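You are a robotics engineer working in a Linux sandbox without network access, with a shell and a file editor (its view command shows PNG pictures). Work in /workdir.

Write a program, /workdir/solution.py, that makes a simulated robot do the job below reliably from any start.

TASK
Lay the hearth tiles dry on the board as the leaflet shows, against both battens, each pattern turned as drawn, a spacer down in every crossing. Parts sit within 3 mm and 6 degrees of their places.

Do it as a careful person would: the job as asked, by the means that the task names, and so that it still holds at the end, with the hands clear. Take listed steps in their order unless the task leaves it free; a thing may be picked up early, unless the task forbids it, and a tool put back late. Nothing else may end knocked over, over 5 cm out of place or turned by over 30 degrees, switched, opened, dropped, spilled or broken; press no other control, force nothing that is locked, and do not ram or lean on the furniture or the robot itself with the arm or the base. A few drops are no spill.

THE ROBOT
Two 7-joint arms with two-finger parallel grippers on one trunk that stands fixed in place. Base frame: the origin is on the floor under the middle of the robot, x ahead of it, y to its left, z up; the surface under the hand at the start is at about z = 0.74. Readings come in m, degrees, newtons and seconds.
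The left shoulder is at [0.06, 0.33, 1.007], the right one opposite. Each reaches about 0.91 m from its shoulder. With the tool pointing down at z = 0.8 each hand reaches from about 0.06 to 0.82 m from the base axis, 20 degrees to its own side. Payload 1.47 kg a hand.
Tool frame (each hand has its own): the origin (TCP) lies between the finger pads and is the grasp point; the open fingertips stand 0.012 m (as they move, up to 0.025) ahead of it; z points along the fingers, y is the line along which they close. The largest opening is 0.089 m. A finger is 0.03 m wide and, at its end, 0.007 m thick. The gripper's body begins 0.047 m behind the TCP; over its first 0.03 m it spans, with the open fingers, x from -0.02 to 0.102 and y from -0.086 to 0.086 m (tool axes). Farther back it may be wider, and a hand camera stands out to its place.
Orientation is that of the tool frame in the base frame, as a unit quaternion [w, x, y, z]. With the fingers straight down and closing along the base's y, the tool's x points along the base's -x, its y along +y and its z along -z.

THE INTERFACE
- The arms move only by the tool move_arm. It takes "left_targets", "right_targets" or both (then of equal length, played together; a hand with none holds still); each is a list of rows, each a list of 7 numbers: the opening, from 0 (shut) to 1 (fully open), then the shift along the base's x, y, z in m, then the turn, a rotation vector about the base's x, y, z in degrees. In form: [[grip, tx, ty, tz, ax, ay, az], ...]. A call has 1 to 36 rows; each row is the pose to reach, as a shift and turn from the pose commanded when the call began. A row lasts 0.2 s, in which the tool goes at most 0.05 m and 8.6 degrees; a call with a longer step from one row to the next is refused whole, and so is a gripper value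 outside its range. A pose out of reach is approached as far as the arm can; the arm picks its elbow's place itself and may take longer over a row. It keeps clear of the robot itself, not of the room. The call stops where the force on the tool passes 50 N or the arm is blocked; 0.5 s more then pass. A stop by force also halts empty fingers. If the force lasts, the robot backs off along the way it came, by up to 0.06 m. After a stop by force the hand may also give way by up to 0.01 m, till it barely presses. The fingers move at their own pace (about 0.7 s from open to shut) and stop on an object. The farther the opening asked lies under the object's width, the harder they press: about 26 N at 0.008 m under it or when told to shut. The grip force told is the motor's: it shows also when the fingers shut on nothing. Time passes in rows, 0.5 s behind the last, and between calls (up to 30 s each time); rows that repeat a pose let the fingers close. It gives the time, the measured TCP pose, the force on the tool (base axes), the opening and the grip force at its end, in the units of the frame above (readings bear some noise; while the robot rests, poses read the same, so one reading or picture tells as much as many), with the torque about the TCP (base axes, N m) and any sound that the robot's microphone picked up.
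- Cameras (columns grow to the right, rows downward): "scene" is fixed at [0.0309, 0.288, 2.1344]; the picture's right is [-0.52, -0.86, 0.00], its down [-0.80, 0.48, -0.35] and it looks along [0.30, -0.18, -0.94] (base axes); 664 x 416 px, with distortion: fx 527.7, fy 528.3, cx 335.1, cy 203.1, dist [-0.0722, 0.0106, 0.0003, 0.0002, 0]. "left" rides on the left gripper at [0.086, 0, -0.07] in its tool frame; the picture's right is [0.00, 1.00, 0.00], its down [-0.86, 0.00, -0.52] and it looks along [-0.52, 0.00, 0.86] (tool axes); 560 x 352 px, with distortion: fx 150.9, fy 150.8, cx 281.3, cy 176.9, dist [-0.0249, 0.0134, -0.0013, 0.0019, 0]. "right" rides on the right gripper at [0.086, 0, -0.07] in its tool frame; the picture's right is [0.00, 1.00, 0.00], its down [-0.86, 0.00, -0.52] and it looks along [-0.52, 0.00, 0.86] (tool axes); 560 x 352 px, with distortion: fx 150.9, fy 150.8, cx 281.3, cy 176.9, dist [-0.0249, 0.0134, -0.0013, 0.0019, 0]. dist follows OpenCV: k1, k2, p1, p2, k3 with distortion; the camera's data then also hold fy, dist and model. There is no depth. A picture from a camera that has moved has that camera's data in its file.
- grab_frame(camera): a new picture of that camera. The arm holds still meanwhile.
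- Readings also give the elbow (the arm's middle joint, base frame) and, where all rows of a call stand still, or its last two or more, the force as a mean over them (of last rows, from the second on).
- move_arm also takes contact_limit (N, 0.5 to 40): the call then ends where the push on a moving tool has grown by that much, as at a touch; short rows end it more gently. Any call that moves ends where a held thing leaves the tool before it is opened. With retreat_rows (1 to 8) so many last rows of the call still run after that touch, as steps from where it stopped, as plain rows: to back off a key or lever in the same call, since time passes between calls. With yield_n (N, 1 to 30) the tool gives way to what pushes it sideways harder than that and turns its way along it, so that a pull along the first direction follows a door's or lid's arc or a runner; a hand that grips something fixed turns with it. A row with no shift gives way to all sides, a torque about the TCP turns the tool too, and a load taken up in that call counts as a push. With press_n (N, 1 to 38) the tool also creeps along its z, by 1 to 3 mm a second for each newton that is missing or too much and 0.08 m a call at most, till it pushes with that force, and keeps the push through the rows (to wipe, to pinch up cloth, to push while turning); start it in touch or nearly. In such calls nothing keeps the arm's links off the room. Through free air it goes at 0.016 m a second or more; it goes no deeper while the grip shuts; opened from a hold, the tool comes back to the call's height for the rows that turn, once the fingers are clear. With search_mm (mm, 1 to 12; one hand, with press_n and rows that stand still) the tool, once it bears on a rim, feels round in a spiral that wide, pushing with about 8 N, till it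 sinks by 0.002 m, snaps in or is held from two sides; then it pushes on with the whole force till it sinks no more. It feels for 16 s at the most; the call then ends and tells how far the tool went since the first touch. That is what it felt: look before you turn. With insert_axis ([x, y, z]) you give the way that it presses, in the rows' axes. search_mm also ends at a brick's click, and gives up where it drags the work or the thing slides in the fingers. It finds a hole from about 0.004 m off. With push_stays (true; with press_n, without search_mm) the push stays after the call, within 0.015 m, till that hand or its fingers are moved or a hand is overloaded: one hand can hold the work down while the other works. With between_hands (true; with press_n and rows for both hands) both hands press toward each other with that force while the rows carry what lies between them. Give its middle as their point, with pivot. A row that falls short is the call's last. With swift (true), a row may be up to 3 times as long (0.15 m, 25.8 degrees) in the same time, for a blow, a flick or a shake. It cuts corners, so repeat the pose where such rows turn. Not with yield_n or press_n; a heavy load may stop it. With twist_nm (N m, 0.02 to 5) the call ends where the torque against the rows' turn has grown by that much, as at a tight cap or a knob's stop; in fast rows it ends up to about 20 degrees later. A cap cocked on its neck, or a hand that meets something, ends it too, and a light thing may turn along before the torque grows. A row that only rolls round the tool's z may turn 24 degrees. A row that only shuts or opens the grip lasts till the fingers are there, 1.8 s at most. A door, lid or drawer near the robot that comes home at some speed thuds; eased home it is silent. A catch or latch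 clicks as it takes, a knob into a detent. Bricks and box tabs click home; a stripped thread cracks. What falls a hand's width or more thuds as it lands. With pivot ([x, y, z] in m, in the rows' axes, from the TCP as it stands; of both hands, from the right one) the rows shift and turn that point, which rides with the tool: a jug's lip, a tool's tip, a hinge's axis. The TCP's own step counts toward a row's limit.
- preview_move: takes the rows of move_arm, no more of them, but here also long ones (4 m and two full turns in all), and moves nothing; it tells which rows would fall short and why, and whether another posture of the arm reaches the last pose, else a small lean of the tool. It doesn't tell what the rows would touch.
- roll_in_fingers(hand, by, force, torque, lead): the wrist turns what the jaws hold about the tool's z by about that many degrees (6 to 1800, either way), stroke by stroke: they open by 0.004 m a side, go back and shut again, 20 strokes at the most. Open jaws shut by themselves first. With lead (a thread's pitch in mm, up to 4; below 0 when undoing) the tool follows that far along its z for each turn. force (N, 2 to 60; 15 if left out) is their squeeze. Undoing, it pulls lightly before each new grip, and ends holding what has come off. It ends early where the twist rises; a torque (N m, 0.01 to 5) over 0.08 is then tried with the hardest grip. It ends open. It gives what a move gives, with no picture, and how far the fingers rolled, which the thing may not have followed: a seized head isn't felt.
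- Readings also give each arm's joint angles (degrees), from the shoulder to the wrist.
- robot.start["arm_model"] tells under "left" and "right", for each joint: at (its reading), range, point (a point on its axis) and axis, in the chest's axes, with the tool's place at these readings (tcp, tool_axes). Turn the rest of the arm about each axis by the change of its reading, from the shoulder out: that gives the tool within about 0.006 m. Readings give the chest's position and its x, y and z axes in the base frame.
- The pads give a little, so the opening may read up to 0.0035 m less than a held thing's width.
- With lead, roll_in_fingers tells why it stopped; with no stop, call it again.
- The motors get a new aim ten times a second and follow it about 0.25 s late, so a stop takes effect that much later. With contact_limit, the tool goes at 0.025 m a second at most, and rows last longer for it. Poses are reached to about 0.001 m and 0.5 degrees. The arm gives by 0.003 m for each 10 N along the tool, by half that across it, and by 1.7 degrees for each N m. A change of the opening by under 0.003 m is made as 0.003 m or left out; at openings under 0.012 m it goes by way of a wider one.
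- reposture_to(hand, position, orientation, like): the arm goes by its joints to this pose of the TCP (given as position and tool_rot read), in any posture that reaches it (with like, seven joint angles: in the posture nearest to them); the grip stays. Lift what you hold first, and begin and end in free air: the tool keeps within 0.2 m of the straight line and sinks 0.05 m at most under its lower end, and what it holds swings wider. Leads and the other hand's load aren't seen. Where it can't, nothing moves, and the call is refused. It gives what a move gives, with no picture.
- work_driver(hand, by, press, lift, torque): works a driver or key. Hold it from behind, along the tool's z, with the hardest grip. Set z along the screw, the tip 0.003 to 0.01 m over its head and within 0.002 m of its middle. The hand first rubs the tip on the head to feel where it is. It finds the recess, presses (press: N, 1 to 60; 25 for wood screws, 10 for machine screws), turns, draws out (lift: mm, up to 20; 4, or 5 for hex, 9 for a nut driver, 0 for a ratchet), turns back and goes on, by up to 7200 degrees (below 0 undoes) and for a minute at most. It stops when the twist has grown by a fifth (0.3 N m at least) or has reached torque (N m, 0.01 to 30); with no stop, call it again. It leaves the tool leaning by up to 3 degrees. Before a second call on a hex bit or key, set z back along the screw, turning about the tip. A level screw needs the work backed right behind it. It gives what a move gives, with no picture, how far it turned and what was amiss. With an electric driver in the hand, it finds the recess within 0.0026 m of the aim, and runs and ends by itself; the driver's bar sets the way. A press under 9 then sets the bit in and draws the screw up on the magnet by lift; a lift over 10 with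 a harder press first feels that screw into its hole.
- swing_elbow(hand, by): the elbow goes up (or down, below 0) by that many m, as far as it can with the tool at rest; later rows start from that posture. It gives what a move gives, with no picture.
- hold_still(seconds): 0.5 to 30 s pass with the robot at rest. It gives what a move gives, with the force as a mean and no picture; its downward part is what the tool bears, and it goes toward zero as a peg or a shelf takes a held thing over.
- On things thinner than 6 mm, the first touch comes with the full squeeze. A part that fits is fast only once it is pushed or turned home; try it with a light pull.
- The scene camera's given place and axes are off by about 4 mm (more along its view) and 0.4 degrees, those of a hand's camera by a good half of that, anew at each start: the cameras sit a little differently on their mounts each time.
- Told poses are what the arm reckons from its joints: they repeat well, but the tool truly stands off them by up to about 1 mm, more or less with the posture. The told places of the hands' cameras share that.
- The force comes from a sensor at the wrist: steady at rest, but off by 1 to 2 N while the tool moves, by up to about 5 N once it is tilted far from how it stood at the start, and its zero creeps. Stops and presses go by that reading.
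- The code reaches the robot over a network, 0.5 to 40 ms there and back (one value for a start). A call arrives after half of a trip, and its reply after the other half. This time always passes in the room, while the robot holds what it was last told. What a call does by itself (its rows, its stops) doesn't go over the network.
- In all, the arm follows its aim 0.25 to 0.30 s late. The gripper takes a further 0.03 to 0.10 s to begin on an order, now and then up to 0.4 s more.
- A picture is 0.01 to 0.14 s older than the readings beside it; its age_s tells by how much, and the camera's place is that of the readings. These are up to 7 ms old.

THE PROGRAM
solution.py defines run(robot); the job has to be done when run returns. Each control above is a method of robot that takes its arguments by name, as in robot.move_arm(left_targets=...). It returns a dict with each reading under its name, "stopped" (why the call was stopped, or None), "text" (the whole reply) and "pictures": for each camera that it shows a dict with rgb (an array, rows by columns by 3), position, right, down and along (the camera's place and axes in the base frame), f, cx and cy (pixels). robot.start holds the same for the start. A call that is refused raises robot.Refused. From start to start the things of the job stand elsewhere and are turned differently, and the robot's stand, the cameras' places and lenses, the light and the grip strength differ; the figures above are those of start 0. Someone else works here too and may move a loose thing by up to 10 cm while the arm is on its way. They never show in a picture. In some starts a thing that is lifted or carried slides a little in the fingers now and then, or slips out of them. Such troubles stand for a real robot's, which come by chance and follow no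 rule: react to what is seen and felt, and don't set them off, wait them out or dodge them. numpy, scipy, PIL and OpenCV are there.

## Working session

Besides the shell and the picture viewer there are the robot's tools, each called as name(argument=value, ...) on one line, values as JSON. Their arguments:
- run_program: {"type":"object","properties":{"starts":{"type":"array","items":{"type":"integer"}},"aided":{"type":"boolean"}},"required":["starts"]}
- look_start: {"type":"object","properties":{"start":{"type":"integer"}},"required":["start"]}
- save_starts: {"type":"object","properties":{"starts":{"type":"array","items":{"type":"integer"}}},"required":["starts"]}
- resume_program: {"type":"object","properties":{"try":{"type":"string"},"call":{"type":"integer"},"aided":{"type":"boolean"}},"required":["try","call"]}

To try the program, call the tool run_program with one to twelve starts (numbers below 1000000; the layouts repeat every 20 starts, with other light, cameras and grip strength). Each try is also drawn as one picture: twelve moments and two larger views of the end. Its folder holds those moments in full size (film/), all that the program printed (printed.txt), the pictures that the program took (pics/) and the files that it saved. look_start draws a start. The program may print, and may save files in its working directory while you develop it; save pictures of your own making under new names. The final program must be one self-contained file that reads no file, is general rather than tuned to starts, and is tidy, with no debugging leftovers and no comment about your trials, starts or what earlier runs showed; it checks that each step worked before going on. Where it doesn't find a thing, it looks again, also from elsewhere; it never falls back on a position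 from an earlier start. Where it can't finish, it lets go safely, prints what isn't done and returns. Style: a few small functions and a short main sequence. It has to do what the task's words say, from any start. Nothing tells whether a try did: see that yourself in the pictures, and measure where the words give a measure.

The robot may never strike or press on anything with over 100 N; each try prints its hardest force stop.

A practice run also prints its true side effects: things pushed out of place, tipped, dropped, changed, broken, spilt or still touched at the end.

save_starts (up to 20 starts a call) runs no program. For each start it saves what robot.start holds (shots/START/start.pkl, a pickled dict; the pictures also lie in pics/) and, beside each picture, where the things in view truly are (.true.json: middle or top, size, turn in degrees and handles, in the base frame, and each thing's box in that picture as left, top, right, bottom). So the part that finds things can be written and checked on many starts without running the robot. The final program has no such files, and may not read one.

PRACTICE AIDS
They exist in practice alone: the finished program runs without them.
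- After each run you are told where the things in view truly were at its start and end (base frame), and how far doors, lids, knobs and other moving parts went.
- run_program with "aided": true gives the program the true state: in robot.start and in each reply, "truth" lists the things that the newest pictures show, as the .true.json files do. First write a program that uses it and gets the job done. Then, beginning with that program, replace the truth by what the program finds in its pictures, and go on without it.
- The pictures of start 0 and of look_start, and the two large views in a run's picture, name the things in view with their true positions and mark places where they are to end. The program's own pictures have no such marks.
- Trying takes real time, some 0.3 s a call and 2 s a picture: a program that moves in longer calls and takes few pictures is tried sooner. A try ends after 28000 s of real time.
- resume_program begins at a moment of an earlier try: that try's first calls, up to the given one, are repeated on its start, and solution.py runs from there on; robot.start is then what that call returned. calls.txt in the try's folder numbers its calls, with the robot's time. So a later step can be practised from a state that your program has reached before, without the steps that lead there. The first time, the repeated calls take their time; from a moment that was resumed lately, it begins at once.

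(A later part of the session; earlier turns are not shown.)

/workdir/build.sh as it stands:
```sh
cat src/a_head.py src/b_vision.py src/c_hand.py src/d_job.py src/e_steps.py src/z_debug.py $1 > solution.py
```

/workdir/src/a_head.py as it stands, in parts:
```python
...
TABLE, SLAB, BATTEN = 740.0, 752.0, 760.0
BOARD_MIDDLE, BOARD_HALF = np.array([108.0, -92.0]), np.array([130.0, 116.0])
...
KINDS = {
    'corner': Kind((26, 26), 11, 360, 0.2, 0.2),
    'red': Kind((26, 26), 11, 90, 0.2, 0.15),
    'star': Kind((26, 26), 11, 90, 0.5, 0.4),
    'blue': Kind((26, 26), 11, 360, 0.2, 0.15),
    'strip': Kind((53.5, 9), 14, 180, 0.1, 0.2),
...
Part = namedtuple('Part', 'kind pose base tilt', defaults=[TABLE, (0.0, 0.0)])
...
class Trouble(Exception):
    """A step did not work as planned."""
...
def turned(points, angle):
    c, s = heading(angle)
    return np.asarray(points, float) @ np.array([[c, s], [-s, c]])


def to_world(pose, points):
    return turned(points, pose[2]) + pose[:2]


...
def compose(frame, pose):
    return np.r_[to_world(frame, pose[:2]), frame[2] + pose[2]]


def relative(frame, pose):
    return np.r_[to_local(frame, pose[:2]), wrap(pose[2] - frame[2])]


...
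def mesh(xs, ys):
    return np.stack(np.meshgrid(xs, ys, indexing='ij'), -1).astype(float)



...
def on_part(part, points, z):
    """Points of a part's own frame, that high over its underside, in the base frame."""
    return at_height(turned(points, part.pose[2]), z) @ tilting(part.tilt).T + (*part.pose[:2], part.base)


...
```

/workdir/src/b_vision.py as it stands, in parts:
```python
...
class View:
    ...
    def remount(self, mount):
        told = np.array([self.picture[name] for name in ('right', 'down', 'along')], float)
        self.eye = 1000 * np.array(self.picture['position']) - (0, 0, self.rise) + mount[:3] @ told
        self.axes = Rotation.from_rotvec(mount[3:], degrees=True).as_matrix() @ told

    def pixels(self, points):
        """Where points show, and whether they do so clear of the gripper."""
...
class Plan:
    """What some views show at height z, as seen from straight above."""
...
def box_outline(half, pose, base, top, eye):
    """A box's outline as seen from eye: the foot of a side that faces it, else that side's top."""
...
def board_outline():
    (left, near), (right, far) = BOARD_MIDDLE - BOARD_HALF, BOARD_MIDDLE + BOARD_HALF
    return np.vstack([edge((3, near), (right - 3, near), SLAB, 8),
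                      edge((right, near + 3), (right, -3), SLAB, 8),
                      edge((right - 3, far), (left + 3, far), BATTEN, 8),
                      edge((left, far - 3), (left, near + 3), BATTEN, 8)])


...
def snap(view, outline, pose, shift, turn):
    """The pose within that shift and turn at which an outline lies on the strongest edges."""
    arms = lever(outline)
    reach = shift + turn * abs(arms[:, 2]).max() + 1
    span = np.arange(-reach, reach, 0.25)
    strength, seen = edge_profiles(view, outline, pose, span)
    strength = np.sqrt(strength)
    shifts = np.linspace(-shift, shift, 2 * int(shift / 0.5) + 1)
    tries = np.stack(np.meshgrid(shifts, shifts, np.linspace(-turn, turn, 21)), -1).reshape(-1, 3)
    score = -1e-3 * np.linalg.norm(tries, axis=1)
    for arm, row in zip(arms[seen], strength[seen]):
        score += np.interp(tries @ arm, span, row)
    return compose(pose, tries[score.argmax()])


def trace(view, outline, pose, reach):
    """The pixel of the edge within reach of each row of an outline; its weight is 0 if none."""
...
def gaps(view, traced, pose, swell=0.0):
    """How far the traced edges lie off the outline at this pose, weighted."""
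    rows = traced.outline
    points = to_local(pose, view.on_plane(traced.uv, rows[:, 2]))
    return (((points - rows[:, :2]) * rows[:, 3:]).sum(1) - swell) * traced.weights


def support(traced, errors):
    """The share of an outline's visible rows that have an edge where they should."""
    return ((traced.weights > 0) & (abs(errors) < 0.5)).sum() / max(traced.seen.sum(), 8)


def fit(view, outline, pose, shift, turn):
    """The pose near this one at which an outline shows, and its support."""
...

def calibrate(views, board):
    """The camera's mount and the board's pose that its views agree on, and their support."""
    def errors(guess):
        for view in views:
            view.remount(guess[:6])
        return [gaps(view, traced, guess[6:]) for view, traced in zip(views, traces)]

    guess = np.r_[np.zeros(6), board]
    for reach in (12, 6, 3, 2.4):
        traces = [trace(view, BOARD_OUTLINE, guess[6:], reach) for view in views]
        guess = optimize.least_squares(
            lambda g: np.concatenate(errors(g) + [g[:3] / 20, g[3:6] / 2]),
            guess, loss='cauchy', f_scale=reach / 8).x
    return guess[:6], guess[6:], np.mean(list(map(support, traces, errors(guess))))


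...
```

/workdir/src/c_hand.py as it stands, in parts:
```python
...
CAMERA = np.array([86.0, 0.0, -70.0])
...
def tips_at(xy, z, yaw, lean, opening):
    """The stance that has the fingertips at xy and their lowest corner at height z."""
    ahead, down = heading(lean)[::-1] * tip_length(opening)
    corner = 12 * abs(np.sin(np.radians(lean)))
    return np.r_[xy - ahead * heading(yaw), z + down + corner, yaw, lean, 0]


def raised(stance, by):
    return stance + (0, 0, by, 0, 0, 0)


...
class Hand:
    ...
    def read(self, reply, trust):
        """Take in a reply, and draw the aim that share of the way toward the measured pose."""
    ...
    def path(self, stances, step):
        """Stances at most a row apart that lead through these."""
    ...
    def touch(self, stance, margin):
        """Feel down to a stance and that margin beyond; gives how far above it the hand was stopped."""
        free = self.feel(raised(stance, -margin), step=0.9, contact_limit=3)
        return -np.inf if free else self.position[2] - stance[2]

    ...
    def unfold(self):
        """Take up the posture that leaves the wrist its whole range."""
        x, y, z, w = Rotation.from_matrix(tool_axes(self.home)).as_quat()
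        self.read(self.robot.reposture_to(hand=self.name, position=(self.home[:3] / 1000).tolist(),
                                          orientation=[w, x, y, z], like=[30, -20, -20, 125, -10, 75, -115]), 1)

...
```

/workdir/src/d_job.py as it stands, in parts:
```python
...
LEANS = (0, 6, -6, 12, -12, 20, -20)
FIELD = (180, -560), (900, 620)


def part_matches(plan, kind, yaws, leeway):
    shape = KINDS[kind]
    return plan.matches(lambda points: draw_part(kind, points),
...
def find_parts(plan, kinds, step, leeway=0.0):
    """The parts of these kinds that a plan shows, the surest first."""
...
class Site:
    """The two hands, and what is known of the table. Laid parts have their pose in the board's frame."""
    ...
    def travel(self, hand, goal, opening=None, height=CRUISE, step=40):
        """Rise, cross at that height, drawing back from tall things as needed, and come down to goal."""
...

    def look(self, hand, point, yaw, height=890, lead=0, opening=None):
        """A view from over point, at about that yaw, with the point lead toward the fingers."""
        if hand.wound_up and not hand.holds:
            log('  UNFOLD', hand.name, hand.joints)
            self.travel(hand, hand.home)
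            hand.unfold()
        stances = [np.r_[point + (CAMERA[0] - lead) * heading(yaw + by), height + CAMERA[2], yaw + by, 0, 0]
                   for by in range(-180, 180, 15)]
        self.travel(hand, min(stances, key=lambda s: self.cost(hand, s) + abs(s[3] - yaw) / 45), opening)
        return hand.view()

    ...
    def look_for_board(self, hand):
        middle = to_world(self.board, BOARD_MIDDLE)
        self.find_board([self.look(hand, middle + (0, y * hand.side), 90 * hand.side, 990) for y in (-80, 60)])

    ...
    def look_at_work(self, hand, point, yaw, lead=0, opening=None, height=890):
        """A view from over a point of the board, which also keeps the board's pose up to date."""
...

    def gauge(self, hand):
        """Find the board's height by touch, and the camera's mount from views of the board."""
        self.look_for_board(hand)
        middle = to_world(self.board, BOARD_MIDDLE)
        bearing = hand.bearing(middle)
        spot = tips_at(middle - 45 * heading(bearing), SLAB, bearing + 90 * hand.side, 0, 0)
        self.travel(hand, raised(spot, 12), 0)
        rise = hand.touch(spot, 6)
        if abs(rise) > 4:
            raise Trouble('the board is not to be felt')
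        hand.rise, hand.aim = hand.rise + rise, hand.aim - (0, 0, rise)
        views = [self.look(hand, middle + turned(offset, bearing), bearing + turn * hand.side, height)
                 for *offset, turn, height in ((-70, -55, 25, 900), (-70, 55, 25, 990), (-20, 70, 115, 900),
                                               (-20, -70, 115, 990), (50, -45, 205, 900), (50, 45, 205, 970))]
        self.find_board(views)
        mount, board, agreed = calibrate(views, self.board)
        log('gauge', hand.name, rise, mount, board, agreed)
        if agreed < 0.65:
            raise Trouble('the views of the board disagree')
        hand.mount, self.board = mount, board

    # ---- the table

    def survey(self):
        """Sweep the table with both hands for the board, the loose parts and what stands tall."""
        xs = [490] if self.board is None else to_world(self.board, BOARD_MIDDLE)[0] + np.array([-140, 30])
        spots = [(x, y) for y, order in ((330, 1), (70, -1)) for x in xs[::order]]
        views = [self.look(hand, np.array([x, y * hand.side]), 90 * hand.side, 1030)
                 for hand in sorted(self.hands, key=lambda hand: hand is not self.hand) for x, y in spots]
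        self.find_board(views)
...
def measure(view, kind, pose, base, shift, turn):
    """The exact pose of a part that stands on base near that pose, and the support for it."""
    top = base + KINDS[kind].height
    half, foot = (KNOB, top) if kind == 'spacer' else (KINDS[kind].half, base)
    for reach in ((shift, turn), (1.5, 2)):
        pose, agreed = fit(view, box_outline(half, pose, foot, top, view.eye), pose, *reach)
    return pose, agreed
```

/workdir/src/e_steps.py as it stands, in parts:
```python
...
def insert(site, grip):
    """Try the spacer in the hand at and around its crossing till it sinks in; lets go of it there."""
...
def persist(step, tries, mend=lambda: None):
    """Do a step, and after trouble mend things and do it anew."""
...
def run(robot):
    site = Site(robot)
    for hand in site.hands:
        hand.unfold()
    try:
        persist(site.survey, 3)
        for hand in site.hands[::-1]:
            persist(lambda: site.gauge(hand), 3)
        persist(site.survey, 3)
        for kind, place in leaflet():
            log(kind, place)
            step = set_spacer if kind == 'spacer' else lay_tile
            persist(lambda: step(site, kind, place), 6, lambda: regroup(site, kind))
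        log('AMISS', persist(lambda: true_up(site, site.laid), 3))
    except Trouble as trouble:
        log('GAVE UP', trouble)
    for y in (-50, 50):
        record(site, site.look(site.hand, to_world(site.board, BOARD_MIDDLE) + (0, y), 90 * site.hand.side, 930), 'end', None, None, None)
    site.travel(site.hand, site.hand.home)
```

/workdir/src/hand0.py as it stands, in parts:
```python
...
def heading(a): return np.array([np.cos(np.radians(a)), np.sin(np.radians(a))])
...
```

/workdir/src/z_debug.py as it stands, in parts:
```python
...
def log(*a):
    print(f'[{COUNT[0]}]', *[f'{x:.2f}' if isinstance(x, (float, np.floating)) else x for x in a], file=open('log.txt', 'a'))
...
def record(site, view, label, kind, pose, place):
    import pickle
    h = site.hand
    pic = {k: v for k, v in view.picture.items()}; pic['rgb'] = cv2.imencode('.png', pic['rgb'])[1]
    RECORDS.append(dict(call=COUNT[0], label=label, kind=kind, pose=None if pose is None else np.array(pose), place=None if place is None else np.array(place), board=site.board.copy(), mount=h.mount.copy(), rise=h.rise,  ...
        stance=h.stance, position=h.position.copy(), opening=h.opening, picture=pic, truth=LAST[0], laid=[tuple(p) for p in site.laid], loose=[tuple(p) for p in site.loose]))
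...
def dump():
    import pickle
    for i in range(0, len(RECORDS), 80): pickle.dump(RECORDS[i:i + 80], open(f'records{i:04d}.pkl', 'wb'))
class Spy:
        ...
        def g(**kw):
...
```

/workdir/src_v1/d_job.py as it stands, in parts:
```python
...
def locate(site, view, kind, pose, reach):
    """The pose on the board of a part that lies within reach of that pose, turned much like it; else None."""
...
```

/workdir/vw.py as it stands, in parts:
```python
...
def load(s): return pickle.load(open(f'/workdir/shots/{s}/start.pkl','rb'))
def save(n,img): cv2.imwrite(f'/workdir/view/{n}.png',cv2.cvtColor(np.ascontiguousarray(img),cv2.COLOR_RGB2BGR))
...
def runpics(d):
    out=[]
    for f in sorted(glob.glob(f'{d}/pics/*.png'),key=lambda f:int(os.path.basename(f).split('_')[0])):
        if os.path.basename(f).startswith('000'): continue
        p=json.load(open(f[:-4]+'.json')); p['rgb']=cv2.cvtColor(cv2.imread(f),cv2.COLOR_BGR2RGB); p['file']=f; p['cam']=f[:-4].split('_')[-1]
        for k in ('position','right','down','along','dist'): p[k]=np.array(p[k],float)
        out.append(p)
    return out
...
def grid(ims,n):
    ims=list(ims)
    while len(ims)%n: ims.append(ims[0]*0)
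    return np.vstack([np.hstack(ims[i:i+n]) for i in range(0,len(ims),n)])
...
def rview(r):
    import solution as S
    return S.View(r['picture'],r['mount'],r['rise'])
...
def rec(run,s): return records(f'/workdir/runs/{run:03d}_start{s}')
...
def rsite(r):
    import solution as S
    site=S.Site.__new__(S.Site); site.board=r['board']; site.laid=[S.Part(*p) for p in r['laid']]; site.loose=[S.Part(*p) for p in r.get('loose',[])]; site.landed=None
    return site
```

```bash
cd /workdir && cat > t11.py <<'E'
import sys; sys.path.insert(0,'/workdir')
import vw, numpy as np, cv2, pickle, solution as S
S.log=lambda *a:None
out={}
for run,s in ((24,4),(24,10),(24,17)):
    R=vw.rec(run,s); rows=[]
    for r in R:
        if r['label'] not in('landed','crossing') or not r['truth'] or r['kind']=='strip': continue
        site=vw.rsite(r); v=vw.rview(r)
        T=[t for t in r['truth'] if 'board' not in t['name']]
        if not T: continue
        P=list(site.laid)
        if r['label']=='landed' and r['place'] is not None and r['kind']!='spacer' and r['call']<830: P.append(S.Part(r['kind'],r['place'],S.SLAB))
        for p in P:
            if p.kind not in('corner','star','blue','red'): continue
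            w=S.compose(site.board,p.pose)
            if np.linalg.norm(w[:2]-v.eye[:2])>90: continue
            if not v.pixels(S.on_part(p._replace(pose=w),S.mesh([-26,26],[-26,26]),11))[1].all(): continue
            q=S.locate(site,v,p,5)
            if q is None: continue
            w=S.compose(site.board,q.pose)
            t=min(T,key=lambda t:np.linalg.norm(np.array(t['centre'][:2])*1000-w[:2]))
            e=w[:2]-np.array(t['centre'][:2])*1000
            if np.linalg.norm(e)<5: rows.append((r['call'],r['hand'],p.kind,r['stance'][3],w[:2]-v.eye[:2],v.eye[2]-763,e))
    out[s]=rows
pickle.dump(out,open('/tmp/t11.pkl','wb'))
E
time python t11.py; cat > /tmp/a.py <<'E'
import pickle,numpy as np,sys
sys.path.insert(0,'/workdir'); import solution as S
out=pickle.load(open('/tmp/t11.pkl','rb'))
for s in out:
  for h in('left','right'):
   for kinds in (('star',),('blue','corner'),('red',)):
    X=[x for x in out[s] if x[1]==h and x[2] in kinds]
    if len(X)<6: continue
    A=[];b=[]
    for x in X:
        c,sn=S.heading(x[3]); d=x[4]/x[5]
        A+=[[1,0,c,-sn,d[0],-d[1]],[0,1,sn,c,d[1],d[0]]]; b+=list(x[6])
    A=np.array(A);b=np.array(b)
    p=np.linalg.lstsq(np.r_[A,0.3*np.eye(6)],np.r_[b,np.zeros(6)],rcond=None)[0]
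    print(s,h,kinds,len(X),'const',p[:2],'tool',p[2:4],'dz',p[4].round(2),'rot',p[5].round(2),'sd before',(b.reshape(-1,2)-b.reshape(-1,2).mean(0)).std().round(2),'after',(b-A@p).std().round(2))
E
python /tmp/a.py
```

```text
4 left ('star',) 9 const [1.05 0.66] tool [0.11 0.53] dz 1.96 rot -0.04 sd before 0.5 after 0.21
4 left ('blue', 'corner') 18 const [ 0.3  -0.23] tool [-0.31 -0.29] dz 0.67 rot 1.68 sd before 0.96 after 0.82
4 left ('red',) 12 const [ 1.34 -0.61] tool [-0.02  0.25] dz -0.91 rot 0.53 sd before 0.82 after 0.76
4 right ('star',) 8 const [0.62 1.09] tool [0.57 0.02] dz 0.93 rot 0.02 sd before 0.57 after 0.25
4 right ('blue', 'corner') 31 const [0.08 0.73] tool [0.03 0.21] dz 0.5 rot -0.23 sd before 0.43 after 0.39
4 right ('red',) 22 const [0.17 0.54] tool [0.   0.35] dz 0.27 rot 0.01 sd before 0.52 after 0.46
10 left ('star',) 6 const [-0.01  1.17] tool [ 0.56 -0.02] dz 0.77 rot 0.34 sd before 0.47 after 0.28
10 left ('blue', 'corner') 28 const [0.38 1.09] tool [0.36 0.08] dz 0.43 rot 1.29 sd before 0.84 after 0.7
10 left ('red',) 25 const [1.06 0.62] tool [0.37 0.25] dz -2.42 rot 0.17 sd before 0.97 after 0.83
10 right ('star',) 22 const [-0.63  0.72] tool [1.18 0.86] dz 0.62 rot 0.37 sd before 1.09 after 0.36
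10 right ('blue', 'corner') 63 const [-0.44  0.52] tool [0.8  0.69] dz 0.54 rot 0.04 sd before 1.13 after 0.91
10 right ('red',) 41 const [-0.53  0.66] tool [1.12 0.63] dz -0.13 rot -0.3 sd before 0.85 after 0.53
17 left ('star',) 8 const [ 0.62 -0.58] tool [ 0.27 -0.3 ] dz 1.73 rot -0.04 sd before 0.63 after 0.25
17 left ('blue', 'corner') 21 const [ 0.52 -0.82] tool [ 0.22 -0.3 ] dz 1.33 rot 0.27 sd before 0.58 after 0.4
17 left ('red',) 22 const [ 0.84 -0.92] tool [ 0.33 -0.39] dz 0.01 rot 0.4 sd before 0.67 after 0.63
17 right ('star',) 9 const [ 1.09 -0.14] tool [ 0.28 -0.39] dz 1.15 rot -0.22 sd before 0.48 after 0.19
17 right ('blue', 'corner') 25 const [1.01 0.1 ] tool [ 0.25 -0.12] dz 0.2 rot 0.0 sd before 0.4 after 0.35
17 right ('red',) 13 const [1.03 0.12] tool [0.26 0.14] dz -0.77 rot -0.69 sd before 0.69 after 0.66
real	2m38.292s
user	2m37.351s
sys	0m0.350s
```

View /workdir/view/leaf.png

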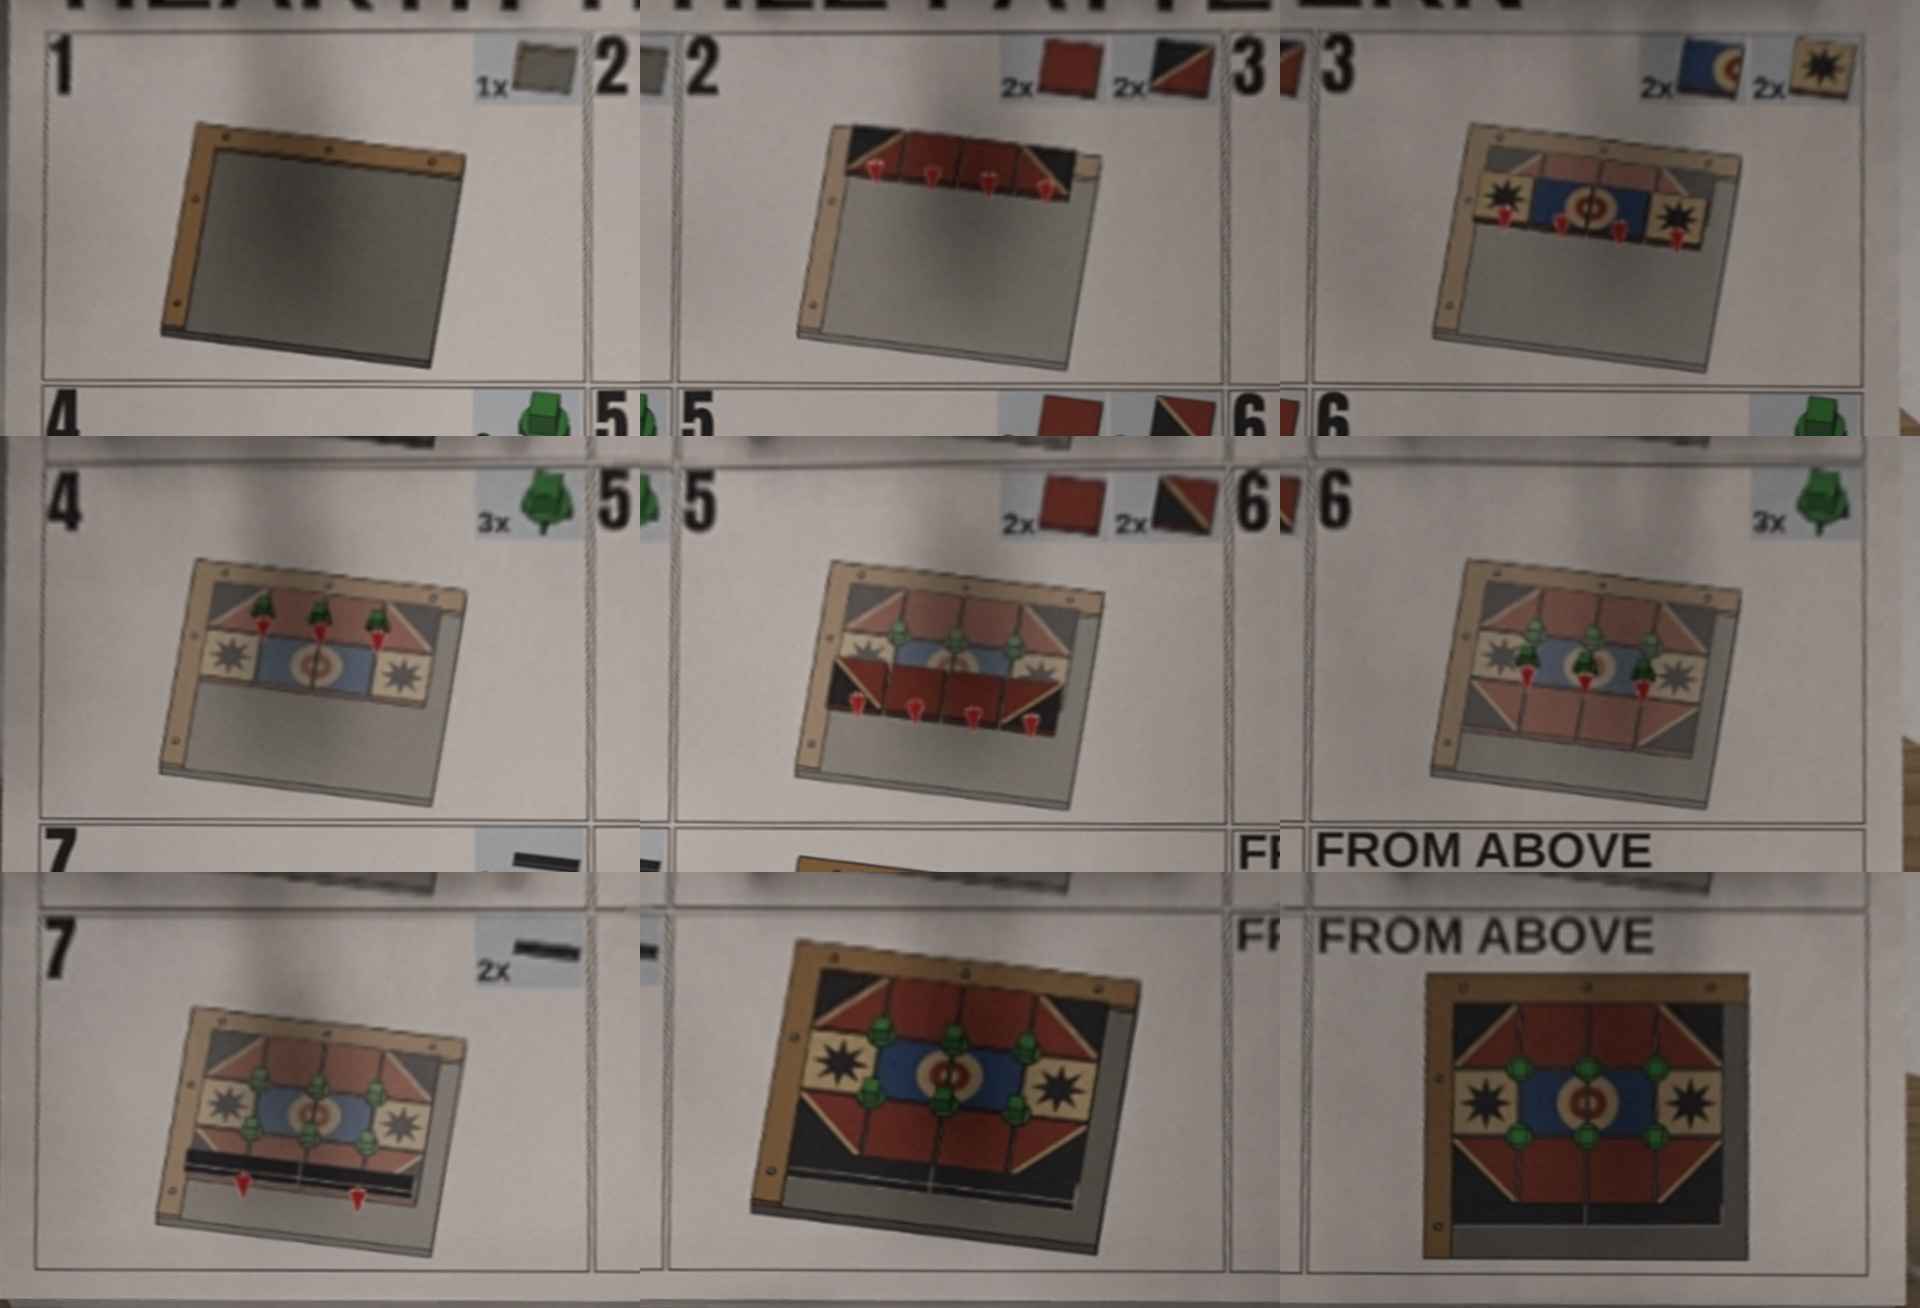

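```bash
cd /workdir && cp -r src src_v2 && python - <<'E'
import re
p='src/b_vision.py'; s=open(p).read()
a=s.index('def calibrate(views, board):')
s=s[:a]+'''def calibrate(views, poses):
    """The camera's mount at which its views agree on a rosette tile that shows at these poses, and their support."""
    def errors(guess):
        for view in views:
            view.remount(guess[:6])
        return [gaps(view, traced, np.r_[guess[6:], pose[2]]) for view, traced, pose in zip(views, traces, poses)]

    poses = [compose(pose, (26, 0, 0)) for pose in poses]
    traces = [trace(view, ROSETTE, fit(view, ROSETTE, pose, 3, 0)[0], 2.4) for view, pose in zip(views, poses)]
    guess = optimize.least_squares(lambda g: np.concatenate(errors(g) + [g[:3] / 10, g[3:6]]),
                                   np.r_[np.zeros(6), poses[0][:2]], loss='soft_l1', f_scale=0.3).x
    log('  residuals', [round(float(np.sqrt((e ** 2).mean())), 2) for e in errors(guess)])
    return guess[:6], min(map(support, traces, errors(guess)))


BOARD_OUTLINE = board_outline()
ROSETTE = np.array([(*radius * heading(way), TABLE + 11, *heading(way))
                    for radius, count in ((13.5, 9), (23, 15)) for way in np.linspace(105, 255, count)])
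'''
open(p,'w').write(s)
p='src/d_job.py'; s=open(p).read()
a=s.index('    def gauge(self, hand):'); b=s.index('    # ---- the table')
s=s[:a]+'''    def gauge_height(self, hand):
        """Find by touch how far the hand's told height is off."""
        self.look_for_board(hand)
        middle = to_world(self.board, BOARD_MIDDLE)
        bearing = hand.bearing(middle)
        spot = tips_at(middle - 45 * heading(bearing), SLAB, bearing + 90 * hand.side, 0, 0)
        self.travel(hand, raised(spot, 12), 0)
        rise = hand.touch(spot, 6)
        if abs(rise) > 4:
            raise Trouble('the board is not to be felt')
        hand.rise, hand.aim = hand.rise + rise, hand.aim - (0, 0, rise)

    def gauge_camera(self, hand):
        """Find the camera's mount from views all round a rosette tile."""
        spot = min((part.pose[:2] for part in self.loose if part.kind == 'blue'), default=None,
                   key=lambda spot: np.linalg.norm(spot - hand.shoulder[:2]))
        if spot is None:
            raise Trouble('no rosette tile is to be seen')
        views, poses = [], []
        for turn, aside, lead, height in GAUGE_VIEWS:
            yaw = hand.bearing(spot) + turn * hand.side
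            views.append(self.look(hand, spot + aside * heading(yaw + 90), yaw, height, lead))
            found = find_parts(Plan(views[-1:], spot - 60, spot + 60, TABLE + 11, 1.5), ['blue'], 7.5, 0.15)
            if not found:
                raise Trouble('the rosette tile is gone')
            poses.append(found[0].pose)
            record(self, views[-1], 'gauge', 'blue', poses[-1], None)
        mount, agreed = calibrate(views, poses)
        log('gauge', hand.name, hand.rise, mount, agreed)
        if agreed < 0.5:
            raise Trouble('the views of the rosette tile disagree')
        hand.mount = mount

'''+s[b:]
s=s.replace("FIELD = (180, -560), (900, 620)\n","""FIELD = (180, -560), (900, 620)
# Each as the wrist's turn, the tile's place beside and ahead of the camera, and the camera's height.
GAUGE_VIEWS = [(45, 0, 0, 1000), (45, 70, 0, 890), (90, -70, 45, 890), (135, 0, 0, 890), (180, 70, 45, 890),
               (180, 0, 0, 1000), (225, -70, 0, 890), (270, 0, 55, 890), (315, 0, 0, 890)]
""")
open(p,'w').write(s)
p='src/e_steps.py'; s=open(p).read()
s=s.replace("            persist(lambda: site.gauge(hand), 3)\n","            persist(lambda: site.gauge_height(hand), 3)\n            persist(lambda: site.gauge_camera(hand), 3, site.survey)\n")
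open(p,'w').write(s)
E
cat > src/x_cal.py <<'E'

def _run(robot):
    site = Site(robot)
    for hand in site.hands:
        hand.unfold()
    site.survey()
    for hand in site.hands[::-1]:
        site.gauge_height(hand)
        persist(lambda: site.gauge_camera(hand), 3, site.survey)
        star = min((p for p in site.loose if p.kind == 'corner'), key=lambda p: np.linalg.norm(p.pose[:2] - hand.shoulder[:2]))
        E = []
        for turn in (30, 100, 170, 240, 310):
            v = site.look(hand, star.pose[:2], hand.bearing(star.pose) + turn * hand.side)
            seen = find_parts(Plan([v], star.pose[:2] - 60, star.pose[:2] + 60, TABLE + 11, 1.5), ['corner'], 7.5)[0]
            E.append(measure(v, 'corner', seen.pose, TABLE, 4, 8)[0])
        log('corner', np.std(E, 0), (np.array(E) - np.mean(E, 0))[:, :2].round(1).tolist())
        E = []
        for turn, pt in ((30, (26, -26)), (100, (190, -26)), (170, (26, -136)), (240, (190, -136)), (310, (108, -81)), (60, (108, -136)), (200, (108, -26))):
            v = site.look_at_work(hand, pt, hand.bearing(to_world(site.board, pt)) + turn * hand.side)
            record(site, v, 'board', None, None, None)
            E.append(compose(site.board, np.r_[BOARD_MIDDLE, 0]))
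        log('board', np.std(E, 0), np.mean(E, 0), (np.array(E) - np.mean(E, 0))[:, :2].round(1).tolist())
E
sh build.sh src/x_cal.py; python -c "import solution"
cat > t12.py <<'E'
import sys; sys.path.insert(0,'/workdir')
import vw, numpy as np, cv2, solution as S
def top_measure(view, pose, shift, turn):
    top=S.SLAB+14
    for reach in ((shift,turn),(1.5,2)):
        pose,agreed=S.fit(view,S.box_outline(S.KINDS['strip'].half,pose,top,top,view.eye),pose,*reach)
    return pose,agreed
for s in (4,10,17):
    R=vw.rec(24,s)
    L=[r for r in R if r['kind']=='strip' and r['label'] in('landed',)]
    for r in L[:6]+L[6::5] if s!=10 else L:
        v=vw.rview(r); p=r['pose'].copy()
        if s==10 and r['call']>770: p[1]=-171.8 if not 800<r['call']<812 else p[1]
        q,a=top_measure(v,S.compose(r['board'],p),6,8)
        print(s,r['call'],p,'->',S.relative(r['board'],q),round(a,2),'old',r['place'])
E
python t12.py
```

```text
4 557 [  61.5 -187.8  180. ] -> [  61.64 -186.74 -179.86] 0.78 old [  62.   -185.78  180.  ]
4 564 [  53.5  -185.78  180.  ] -> [  53.88 -186.87 -179.64] 0.86 old [  54.42 -186.2   180.  ]
4 570 [  54.42 -171.8   180.  ] -> [  53.49 -169.22  179.75] 0.81 old [  53.18 -169.04  178.8 ]
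4 573 [  53.18 -169.04  178.8 ] -> [  53.26 -169.91  179.71] 0.92 old [  54.75 -168.91  180.  ]
4 577 [  54.75 -168.91  180.  ] -> [  53.42 -169.84  179.65] 0.97 old [  54.47 -169.24  178.8 ]
4 581 [  54.47 -169.24  178.8 ] -> [  53.25 -169.89  179.62] 0.86 old [  54.84 -169.02  178.8 ]
4 588 [  53.5  -169.02  180.  ] -> [  54.18 -169.52  179.94] 0.86 old [  54.47 -168.84  180.  ]
4 613 [  55.62 -169.18  180.  ] -> [  53.51 -169.68  179.7 ] 0.89 old [  55.39 -168.92  180.  ]
4 643 [  55.06 -171.8   180.  ] -> [  53.25 -168.87  179.76] 0.69 old [  55.07 -168.54  178.8 ]
4 668 [  53.5  -168.32  180.  ] -> [  54.65 -168.85 -179.83] 0.86 old [  55.06 -168.18  180.  ]
4 693 [  53.88 -167.85  180.  ] -> [  53.42 -169.11  179.89] 0.89 old [  55.39 -168.32  180.  ]
4 720 [  53.5  -168.14  180.  ] -> [  54.55 -168.76 -179.71] 0.83 old [  55.06 -168.    180.  ]
4 745 [  56.91 -168.08  180.  ] -> [  53.44 -168.9   179.77] 0.89 old [  51.85 -168.05  180.  ]
4 775 [  54.47 -171.8   180.  ] -> [  53.53 -168.66 -179.95] 0.75 old [  56.3  -168.08  180.  ]
10 764 [  61.5 -187.8    0. ] -> [  59.53 -187.7    -1.04] 0.86 old [  59.59 -192.21   -1.2 ]
10 770 [  53.5  -192.21   -0.  ] -> [  56.48 -198.47   -0.03] 0.47 old [  64.54 -192.82   -0.  ]
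10 776 [  64.54 -171.8     0.  ] -> [  55.48 -171.77   -0.2 ] 0.78 old [  51.13 -177.11   -0.  ]
10 778 [  51.13 -171.8    -0.  ] -> [  55.07 -172.55   -0.33] 0.83 old [  60.84 -194.48   -0.  ]
10 784 [  53.5 -171.8    0. ] -> [  54.57 -172.83   -0.38] 0.69 old [  52.22 -191.12   -1.2 ]
10 790 [  52.22 -171.8     0.  ] -> [  55.3  -170.96    0.09] 0.72 old [  52.44 -172.17    1.2 ]
10 804 [ 170.  -187.8    0. ] -> [ 169.25 -188.98    0.59] 0.89 old [ 170.22 -188.17    1.2 ]
10 810 [ 162.   -188.17    0.  ] -> [ 161.41 -189.78   -0.48] 0.83 old [ 161.58 -189.09   -0.  ]
10 816 [ 161.58 -171.8    -0.  ] -> [ 161.78 -172.08   -0.36] 0.89 old [ 177.49 -171.57   -0.  ]
10 818 [ 177.49 -171.8    -0.  ] -> [ 178.23 -171.72   -0.23] 0.75 old [ 161.97 -173.13    1.2 ]
10 824 [ 162.  -171.8   -0. ] -> [ 161.28 -171.43   -0.55] 0.81 old [ 172.53 -172.5     1.2 ]
10 830 [ 172.53 -171.8    -0.  ] -> [ 164.16 -171.85   -0.2 ] 0.69 old [ 160.65 -173.07    1.2 ]
10 868 [  53.5 -171.8    0. ] -> [  55.54 -171.06    0.21] 0.69 old None
10 870 [ 162.  -171.8    0. ] -> [ 161.49 -171.69   -0.12] 0.75 old [ 160.38 -172.63    1.2 ]
17 600 [  61.5 -187.8  180. ] -> [  60.68 -186.64  180.  ] 0.81 old [  61.1  -185.77  180.  ]
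17 607 [  53.5  -185.77  180.  ] -> [  54.49 -187.11 -179.95] 0.83 old [  54.48 -186.05  180.  ]
17 613 [  54.48 -171.8   180.  ] -> [  54.18 -169.48 -179.94] 0.83 old [  54.02 -169.18  180.  ]
17 616 [  54.02 -169.18  180.  ] -> [  54.35 -170.16 -179.98] 0.83 old [  54.4 -169.5  180. ]
17 623 [  53.5 -169.5  180. ] -> [  54.2  -170.23 -179.74] 0.92 old [  54.48 -169.77  180.  ]
17 629 [  54.48 -171.8   180.  ] -> [  53.35 -170.06 -180.  ] 0.89 old [  53.42 -169.22  180.  ]
17 632 [  53.42 -169.22  180.  ] -> [  53.72 -170.19 -179.92] 0.75 old [  53.8  -169.55  180.  ]
17 661 [  54.47 -171.8   180.  ] -> [  53.48 -169.96  179.99] 0.89 old [  54.02 -169.18  180.  ]
17 687 [  53.5 -169.5  180. ] -> [  53.84 -170.08 -179.8 ] 0.92 old [  53.83 -169.22  180.  ]
17 712 [  54.02 -169.22  180.  ] -> [  53.59 -170.12 -179.99] 0.75 old [  53.8  -169.59  180.  ]
17 741 [  53.83 -171.8   180.  ] -> [  53.35 -169.32 -179.84] 0.83 old [  53.98 -169.13  180.  ]
17 767 [  53.5  -169.55  180.  ] -> [  53.78 -170.4   179.83] 0.81 old [  54.48 -169.82  180.  ]
17 792 [  53.97 -169.13  180.  ] -> [  53.46 -169.96 -179.92] 0.81 old [  53.75 -169.5   180.  ]
17 821 [  53.83 -171.8   180.  ] -> [  53.6  -169.16 -179.77] 0.81 old [  53.33 -168.58  180.  ]
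17 847 [  53.5  -168.99  180.  ] -> [  54.38 -170.24 -179.81] 0.94 old [  55.12 -169.82  180.  ]
17 872 [  53.97 -169.18  180.  ] -> [  53.5  -170.04  179.93] 0.86 old [  53.75 -169.55  180.  ]
17 901 [  55.07 -171.8   180.  ] -> [  53.6  -169.94  179.87] 0.86 old [  54.02 -169.22  180.  ]
17 927 [  53.5  -169.55  180.  ] -> [  54.43 -170.13 -179.72] 0.86 old [  55.07 -169.77  180.  ]
17 952 [  53.38 -168.67  180.  ] -> [  53.78 -170.1   179.84] 0.69 old [  54.4  -169.55  180.  ]
17 981 [  54.47 -171.8   180.  ] -> [  53.64 -169.47  179.93] 0.86 old [  53.42 -169.22  180.  ]
```

run_program(starts=[10,4], aided=true)

```text
start 10: the program crashed; ended at 134 s after 73 calls; force stops 0; side effects: none; picture: runs/025_start10/film.png
truly, at the start (base frame, m): tile layout board middle [0.463, -0.055, 0.75], turned 5.0 degrees; black and red corner tile middle [0.46, 0.215, 0.745], turned -88.0 degrees; plain red tile middle [0.314, 0.175, 0.745], turned -13.0 degrees; plain red tile middle [0.276, -0.293, 0.745], turned -122.0 degrees; black and red corner tile middle [0.373, -0.257, 0.745], turned 20.0 degrees; beige star tile middle [0.623, -0.33, 0.745], turned 81.0 degrees; blue half rosette tile middle [0.585, 0.157, 0.745], turned -97.0 degrees; blue half rosette tile middle [0.478, -0.228, 0.745], turned 0.0 degrees; beige star tile middle [0.356, 0.266, 0.745], turned -88.0 degrees; black and red corner tile middle [0.48, 0.131, 0.745], turned -15.0 degrees; plain red tile middle [0.607, 0.265, 0.745], turned 108.0 degrees; plain red tile middle [0.455, -0.374, 0.745], turned 3.0 degrees; black and red corner tile middle [0.577, -0.233, 0.745], turned -2.0 degrees; green tile spacer middle [0.396, 0.167, 0.753], turned 173.0 degrees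; green tile spacer middle [0.269, 0.056, 0.753], turned -179.0 degrees; green tile spacer middle [0.277, 0.007, 0.753], turned 94.0 degrees
truly, at the end (base frame, m): tile layout board middle [0.463, -0.055, 0.75], turned 5.0 degrees; black and red corner tile middle [0.46, 0.215, 0.745], turned -88.0 degrees; plain red tile middle [0.314, 0.175, 0.745], turned -13.0 degrees; plain red tile middle [0.276, -0.293, 0.745], turned -122.0 degrees; black and red corner tile middle [0.373, -0.257, 0.745], turned 20.0 degrees; beige star tile middle [0.623, -0.33, 0.745], turned 81.0 degrees; blue half rosette tile middle [0.585, 0.157, 0.745], turned -97.0 degrees; blue half rosette tile middle [0.478, -0.228, 0.745], turned 0.0 degrees; beige star tile middle [0.356, 0.266, 0.745], turned -88.0 degrees; black and red corner tile middle [0.48, 0.131, 0.745], turned -15.0 degrees; plain red tile middle [0.607, 0.265, 0.745], turned 108.0 degrees; plain red tile middle [0.455, -0.374, 0.745], turned 3.0 degrees; black and red corner tile middle [0.577, -0.233, 0.745], turned -2.0 degrees; green tile spacer middle [0.396, 0.167, 0.753], turned 173.0 degrees; green tile spacer middle [0.269, 0.056, 0.753], turned -179.0 degrees; green tile spacer middle [0.277, 0.007, 0.753], turned 94.0 degrees
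Traceback (most recent call last):
  File "solution.py", line 1318, in run
    _run(Spy(robot))
    ~~~~^^^^^^^^^^^^
  File "solution.py", line 1331, in _run
    persist(lambda: site.gauge_camera(hand), 3, site.survey)
    ~~~~~~~^^^^^^^^^^^^^^^^^^^^^^^^^^^^^^^^^^^^^^^^^^^^^^^^^
  File "solution.py", line 1228, in persist
    return step()
  File "solution.py", line 1331, in <lambda>
    persist(lambda: site.gauge_camera(hand), 3, site.survey)
                    ~~~~~~~~~~~~~~~~~^^^^^^
  File "solution.py", line 775, in gauge_camera
    raise Trouble('the rosette tile is gone')
<run_path>.Trouble: the rosette tile is gone

start 4: the program crashed; ended at 134 s after 71 calls; force stops 0; side effects: none; picture: runs/025_start4/film.png
truly, at the start (base frame, m): tile layout board middle [0.585, -0.06, 0.75], turned -86.0 degrees; black and red corner tile middle [0.551, 0.265, 0.745], turned -23.0 degrees; plain red tile middle [0.465, 0.173, 0.745], turned -4.0 degrees; plain red tile middle [0.483, -0.334, 0.745], turned -113.0 degrees; black and red corner tile middle [0.467, -0.246, 0.745], turned -2.0 degrees; beige star tile middle [0.794, -0.383, 0.745], turned 20.0 degrees; blue half rosette tile middle [0.65, 0.155, 0.745], turned -115.0 degrees; blue half rosette tile middle [0.573, -0.293, 0.745], turned -5.0 degrees; beige star tile middle [0.453, 0.286, 0.745], turned 179.0 degrees; black and red corner tile middle [0.545, 0.157, 0.745], turned -82.0 degrees; plain red tile middle [0.661, 0.317, 0.745], turned -70.0 degrees; plain red tile middle [0.684, -0.356, 0.745], turned 144.0 degrees; black and red corner tile middle [0.685, -0.259, 0.745], turned -6.0 degrees; green tile spacer middle [0.427, 0.099, 0.753], turned -80.0 degrees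; green tile spacer middle [0.355, 0.03, 0.753], turned 42.0 degrees; green tile spacer middle [0.35, -0.024, 0.753], turned -93.0 degrees
truly, at the end (base frame, m): tile layout board middle [0.585, -0.06, 0.75], turned -86.0 degrees; black and red corner tile middle [0.551, 0.265, 0.745], turned -23.0 degrees; plain red tile middle [0.465, 0.173, 0.745], turned -4.0 degrees; plain red tile middle [0.483, -0.334, 0.745], turned -113.0 degrees; black and red corner tile middle [0.467, -0.246, 0.745], turned -2.0 degrees; beige star tile middle [0.794, -0.383, 0.745], turned 20.0 degrees; blue half rosette tile middle [0.65, 0.155, 0.745], turned -115.0 degrees; blue half rosette tile middle [0.573, -0.293, 0.745], turned -5.0 degrees; beige star tile middle [0.453, 0.286, 0.745], turned 179.0 degrees; black and red corner tile middle [0.545, 0.157, 0.745], turned -82.0 degrees; plain red tile middle [0.661, 0.317, 0.745], turned -70.0 degrees; plain red tile middle [0.684, -0.356, 0.745], turned 144.0 degrees; black and red corner tile middle [0.685, -0.259, 0.745], turned -6.0 degrees; green tile spacer middle [0.427, 0.099, 0.753], turned -80.0 degrees; green tile spacer middle [0.355, 0.03, 0.753], turned 42.0 degrees; green tile spacer middle [0.35, -0.024, 0.753], turned -93.0 degrees
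Traceback (most recent call last):
  File "solution.py", line 1318, in run
    _run(Spy(robot))
    ~~~~^^^^^^^^^^^^
  File "solution.py", line 1331, in _run
    persist(lambda: site.gauge_camera(hand), 3, site.survey)
    ~~~~~~~^^^^^^^^^^^^^^^^^^^^^^^^^^^^^^^^^^^^^^^^^^^^^^^^^
  File "solution.py", line 1228, in persist
    return step()
  File "solution.py", line 1331, in <lambda>
    persist(lambda: site.gauge_camera(hand), 3, site.survey)
                    ~~~~~~~~~~~~~~~~~^^^^^^
  File "solution.py", line 775, in gauge_camera
    raise Trouble('the rosette tile is gone')
<run_path>.Trouble: the rosette tile is gone
```

```bash
cd /workdir; grep -v find_board runs/025_start*/log.txt | cut -d: -f2-
```

```text
[11] survey [350.17  30.64   4.49] {'corner': 4, 'red': 4, 'star': 2, 'blue': 2, 'strip': 2, 'spacer': 6}
[23] TROUBLE the rosette tile is gone
[40] survey [350.33  30.55   4.41] {'corner': 4, 'red': 4, 'star': 2, 'blue': 2, 'strip': 2, 'spacer': 6}
[47] TROUBLE the rosette tile is gone
[49]   UNFOLD left [122.8, 46.5, -147.5, 150.3, 24.0, 72.9, -130.7]
[66] survey [349.8   30.44   4.6 ] {'corner': 4, 'red': 4, 'star': 2, 'blue': 2, 'strip': 2, 'spacer': 6}
[73] TROUBLE the rosette tile is gone
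[11] survey [670.63  56.07 274.14] {'corner': 4, 'red': 4, 'star': 2, 'blue': 2, 'strip': 2, 'spacer': 6}
[23] TROUBLE the rosette tile is gone
[40] survey [670.87  56.96 274.19] {'corner': 4, 'red': 4, 'star': 2, 'blue': 2, 'strip': 2, 'spacer': 6}
[47] TROUBLE the rosette tile is gone
[64] survey [671.01  56.7  274.19] {'corner': 4, 'red': 4, 'star': 2, 'blue': 2, 'strip': 2, 'spacer': 6}
[71] TROUBLE the rosette tile is gone
```

```bash
cd /workdir && cat > /tmp/v.py <<'E'
import sys; sys.path.insert(0,'/workdir')
import vw, numpy as np, cv2, solution as S
P=vw.runpics('runs/025_start10')
vw.save('x',vw.grid([p['rgb'] for p in P[10:14]],2))
E
python /tmp/v.py
```

```text
(no output)
```

View /workdir/view/x.png

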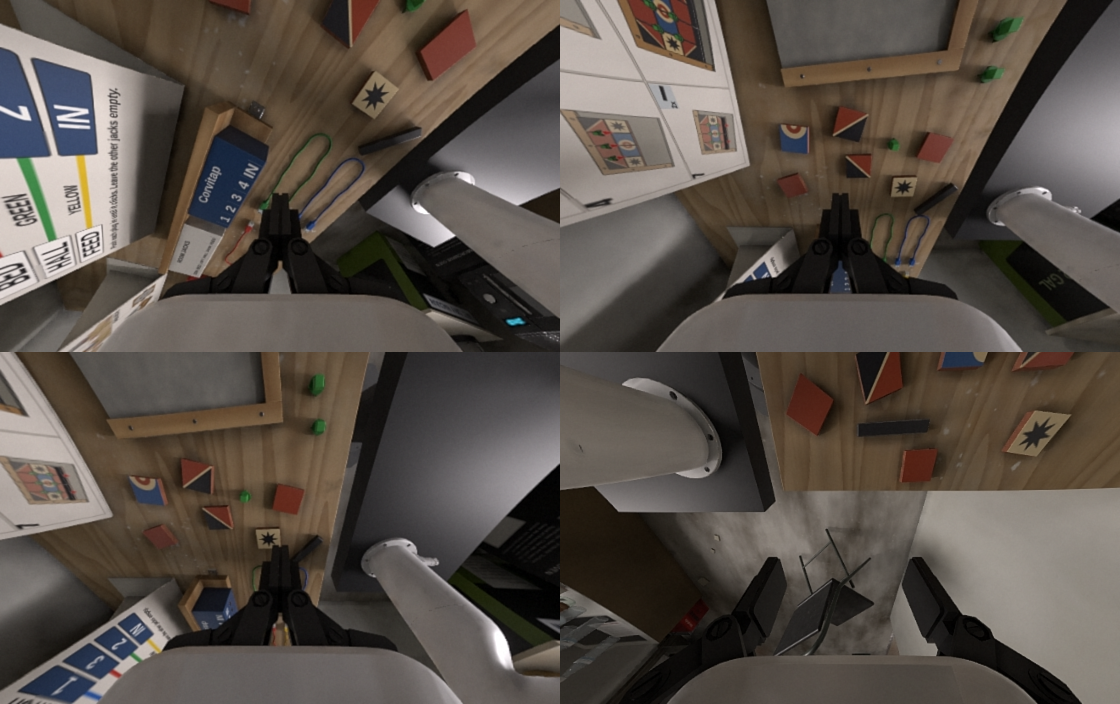

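```bash
cd /workdir && cat > /tmp/v.py <<'E'
import sys; sys.path.insert(0,'/workdir')
import vw, numpy as np, cv2, solution as S
P=vw.runpics('runs/025_start10')
for p in P[5:11]: print(p['file'],p['position'])
vw.save('x',vw.grid([p['rgb'] for p in P[6:10]],2))
E
python /tmp/v.py
```

```text
runs/025_start10/pics/018_left.png [0.47 0.01 0.99]
runs/025_start10/pics/023_left.png [0.59 0.16 1.  ]
runs/025_start10/pics/026_left.png [0.56 0.22 0.89]
runs/025_start10/pics/029_left.png [0.7  0.13 0.89]
runs/025_start10/pics/031_left.png [0.33 0.33 1.03]
runs/025_start10/pics/034_left.png [0.5  0.33 1.03]
```

View /workdir/view/x.png

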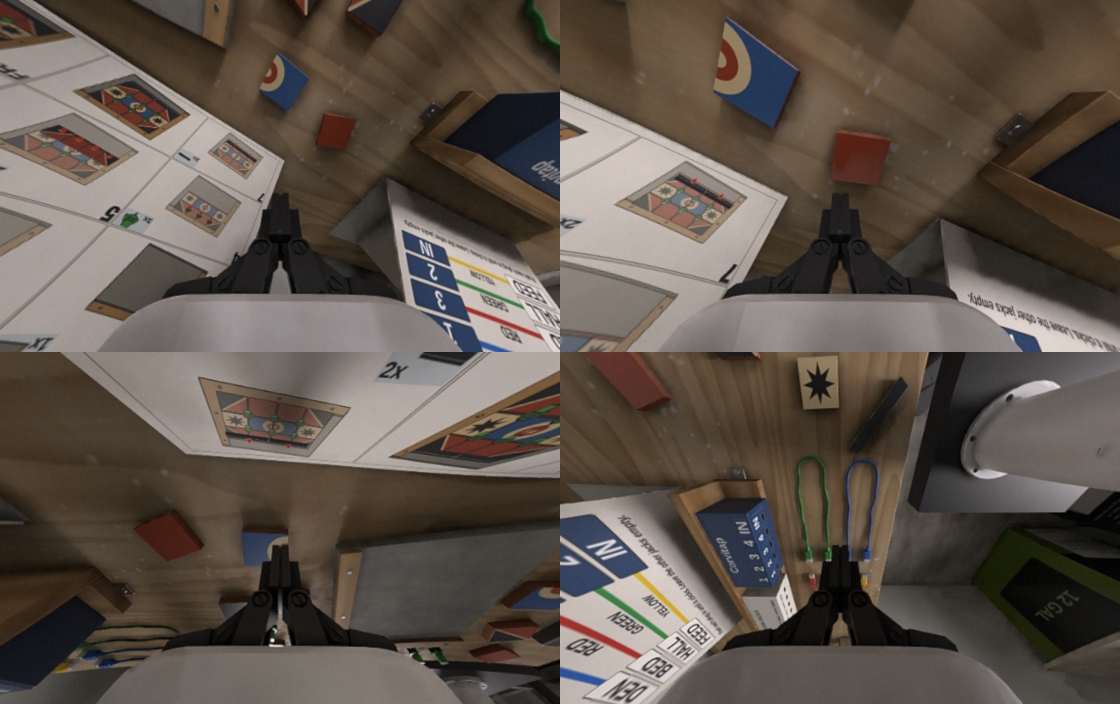

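```bash
cd /workdir && python - <<'E'
p='src/d_job.py'; s=open(p).read()
s=s.replace('''    def look(self, hand, point, yaw, height=890, lead=0, opening=None):
        """A view from over point, at about that yaw, with the point lead toward the fingers."""''','''    def look(self, hand, point, yaw, height=890, lead=0, opening=None, aside=0):
        """A view from over point, at about that yaw, with the point lead toward the fingers."""''')
s=s.replace("np.r_[point + (CAMERA[0] - lead) * heading(yaw + by), height","np.r_[point + turned((CAMERA[0] - lead, aside), yaw + by), height")
s=s.replace('''            yaw = hand.bearing(spot) + turn * hand.side
            views.append(self.look(hand, spot + aside * heading(yaw + 90), yaw, height, lead))
''','''            views.append(self.look(hand, spot, hand.bearing(spot) + turn * hand.side, height, lead, aside=aside))
''')
open(p,'w').write(s)
p='src/b_vision.py'; s=open(p).read()
s=s.replace('''    reach = shift + turn * abs(arms[:, 2]).max() + 1
''','''    reach = np.max(shift) + turn * abs(arms[:, 2]).max() + 1
''')
s=s.replace('''    shifts = np.linspace(-shift, shift, 2 * int(shift / 0.5) + 1)
    tries = np.stack(np.meshgrid(shifts, shifts, np.linspace(-turn, turn, 21)), -1).reshape(-1, 3)
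''','''    shifts = [np.arange(-most, most + 0.1, 0.5) for most in np.broadcast_to(shift, 2)]
    tries = np.stack(np.meshgrid(*shifts, np.linspace(-turn, turn, 21)), -1).reshape(-1, 3)
''')
open(p,'w').write(s)
E
sh build.sh src/x_cal.py; python -c "import solution"
```

```text
(no output)
```

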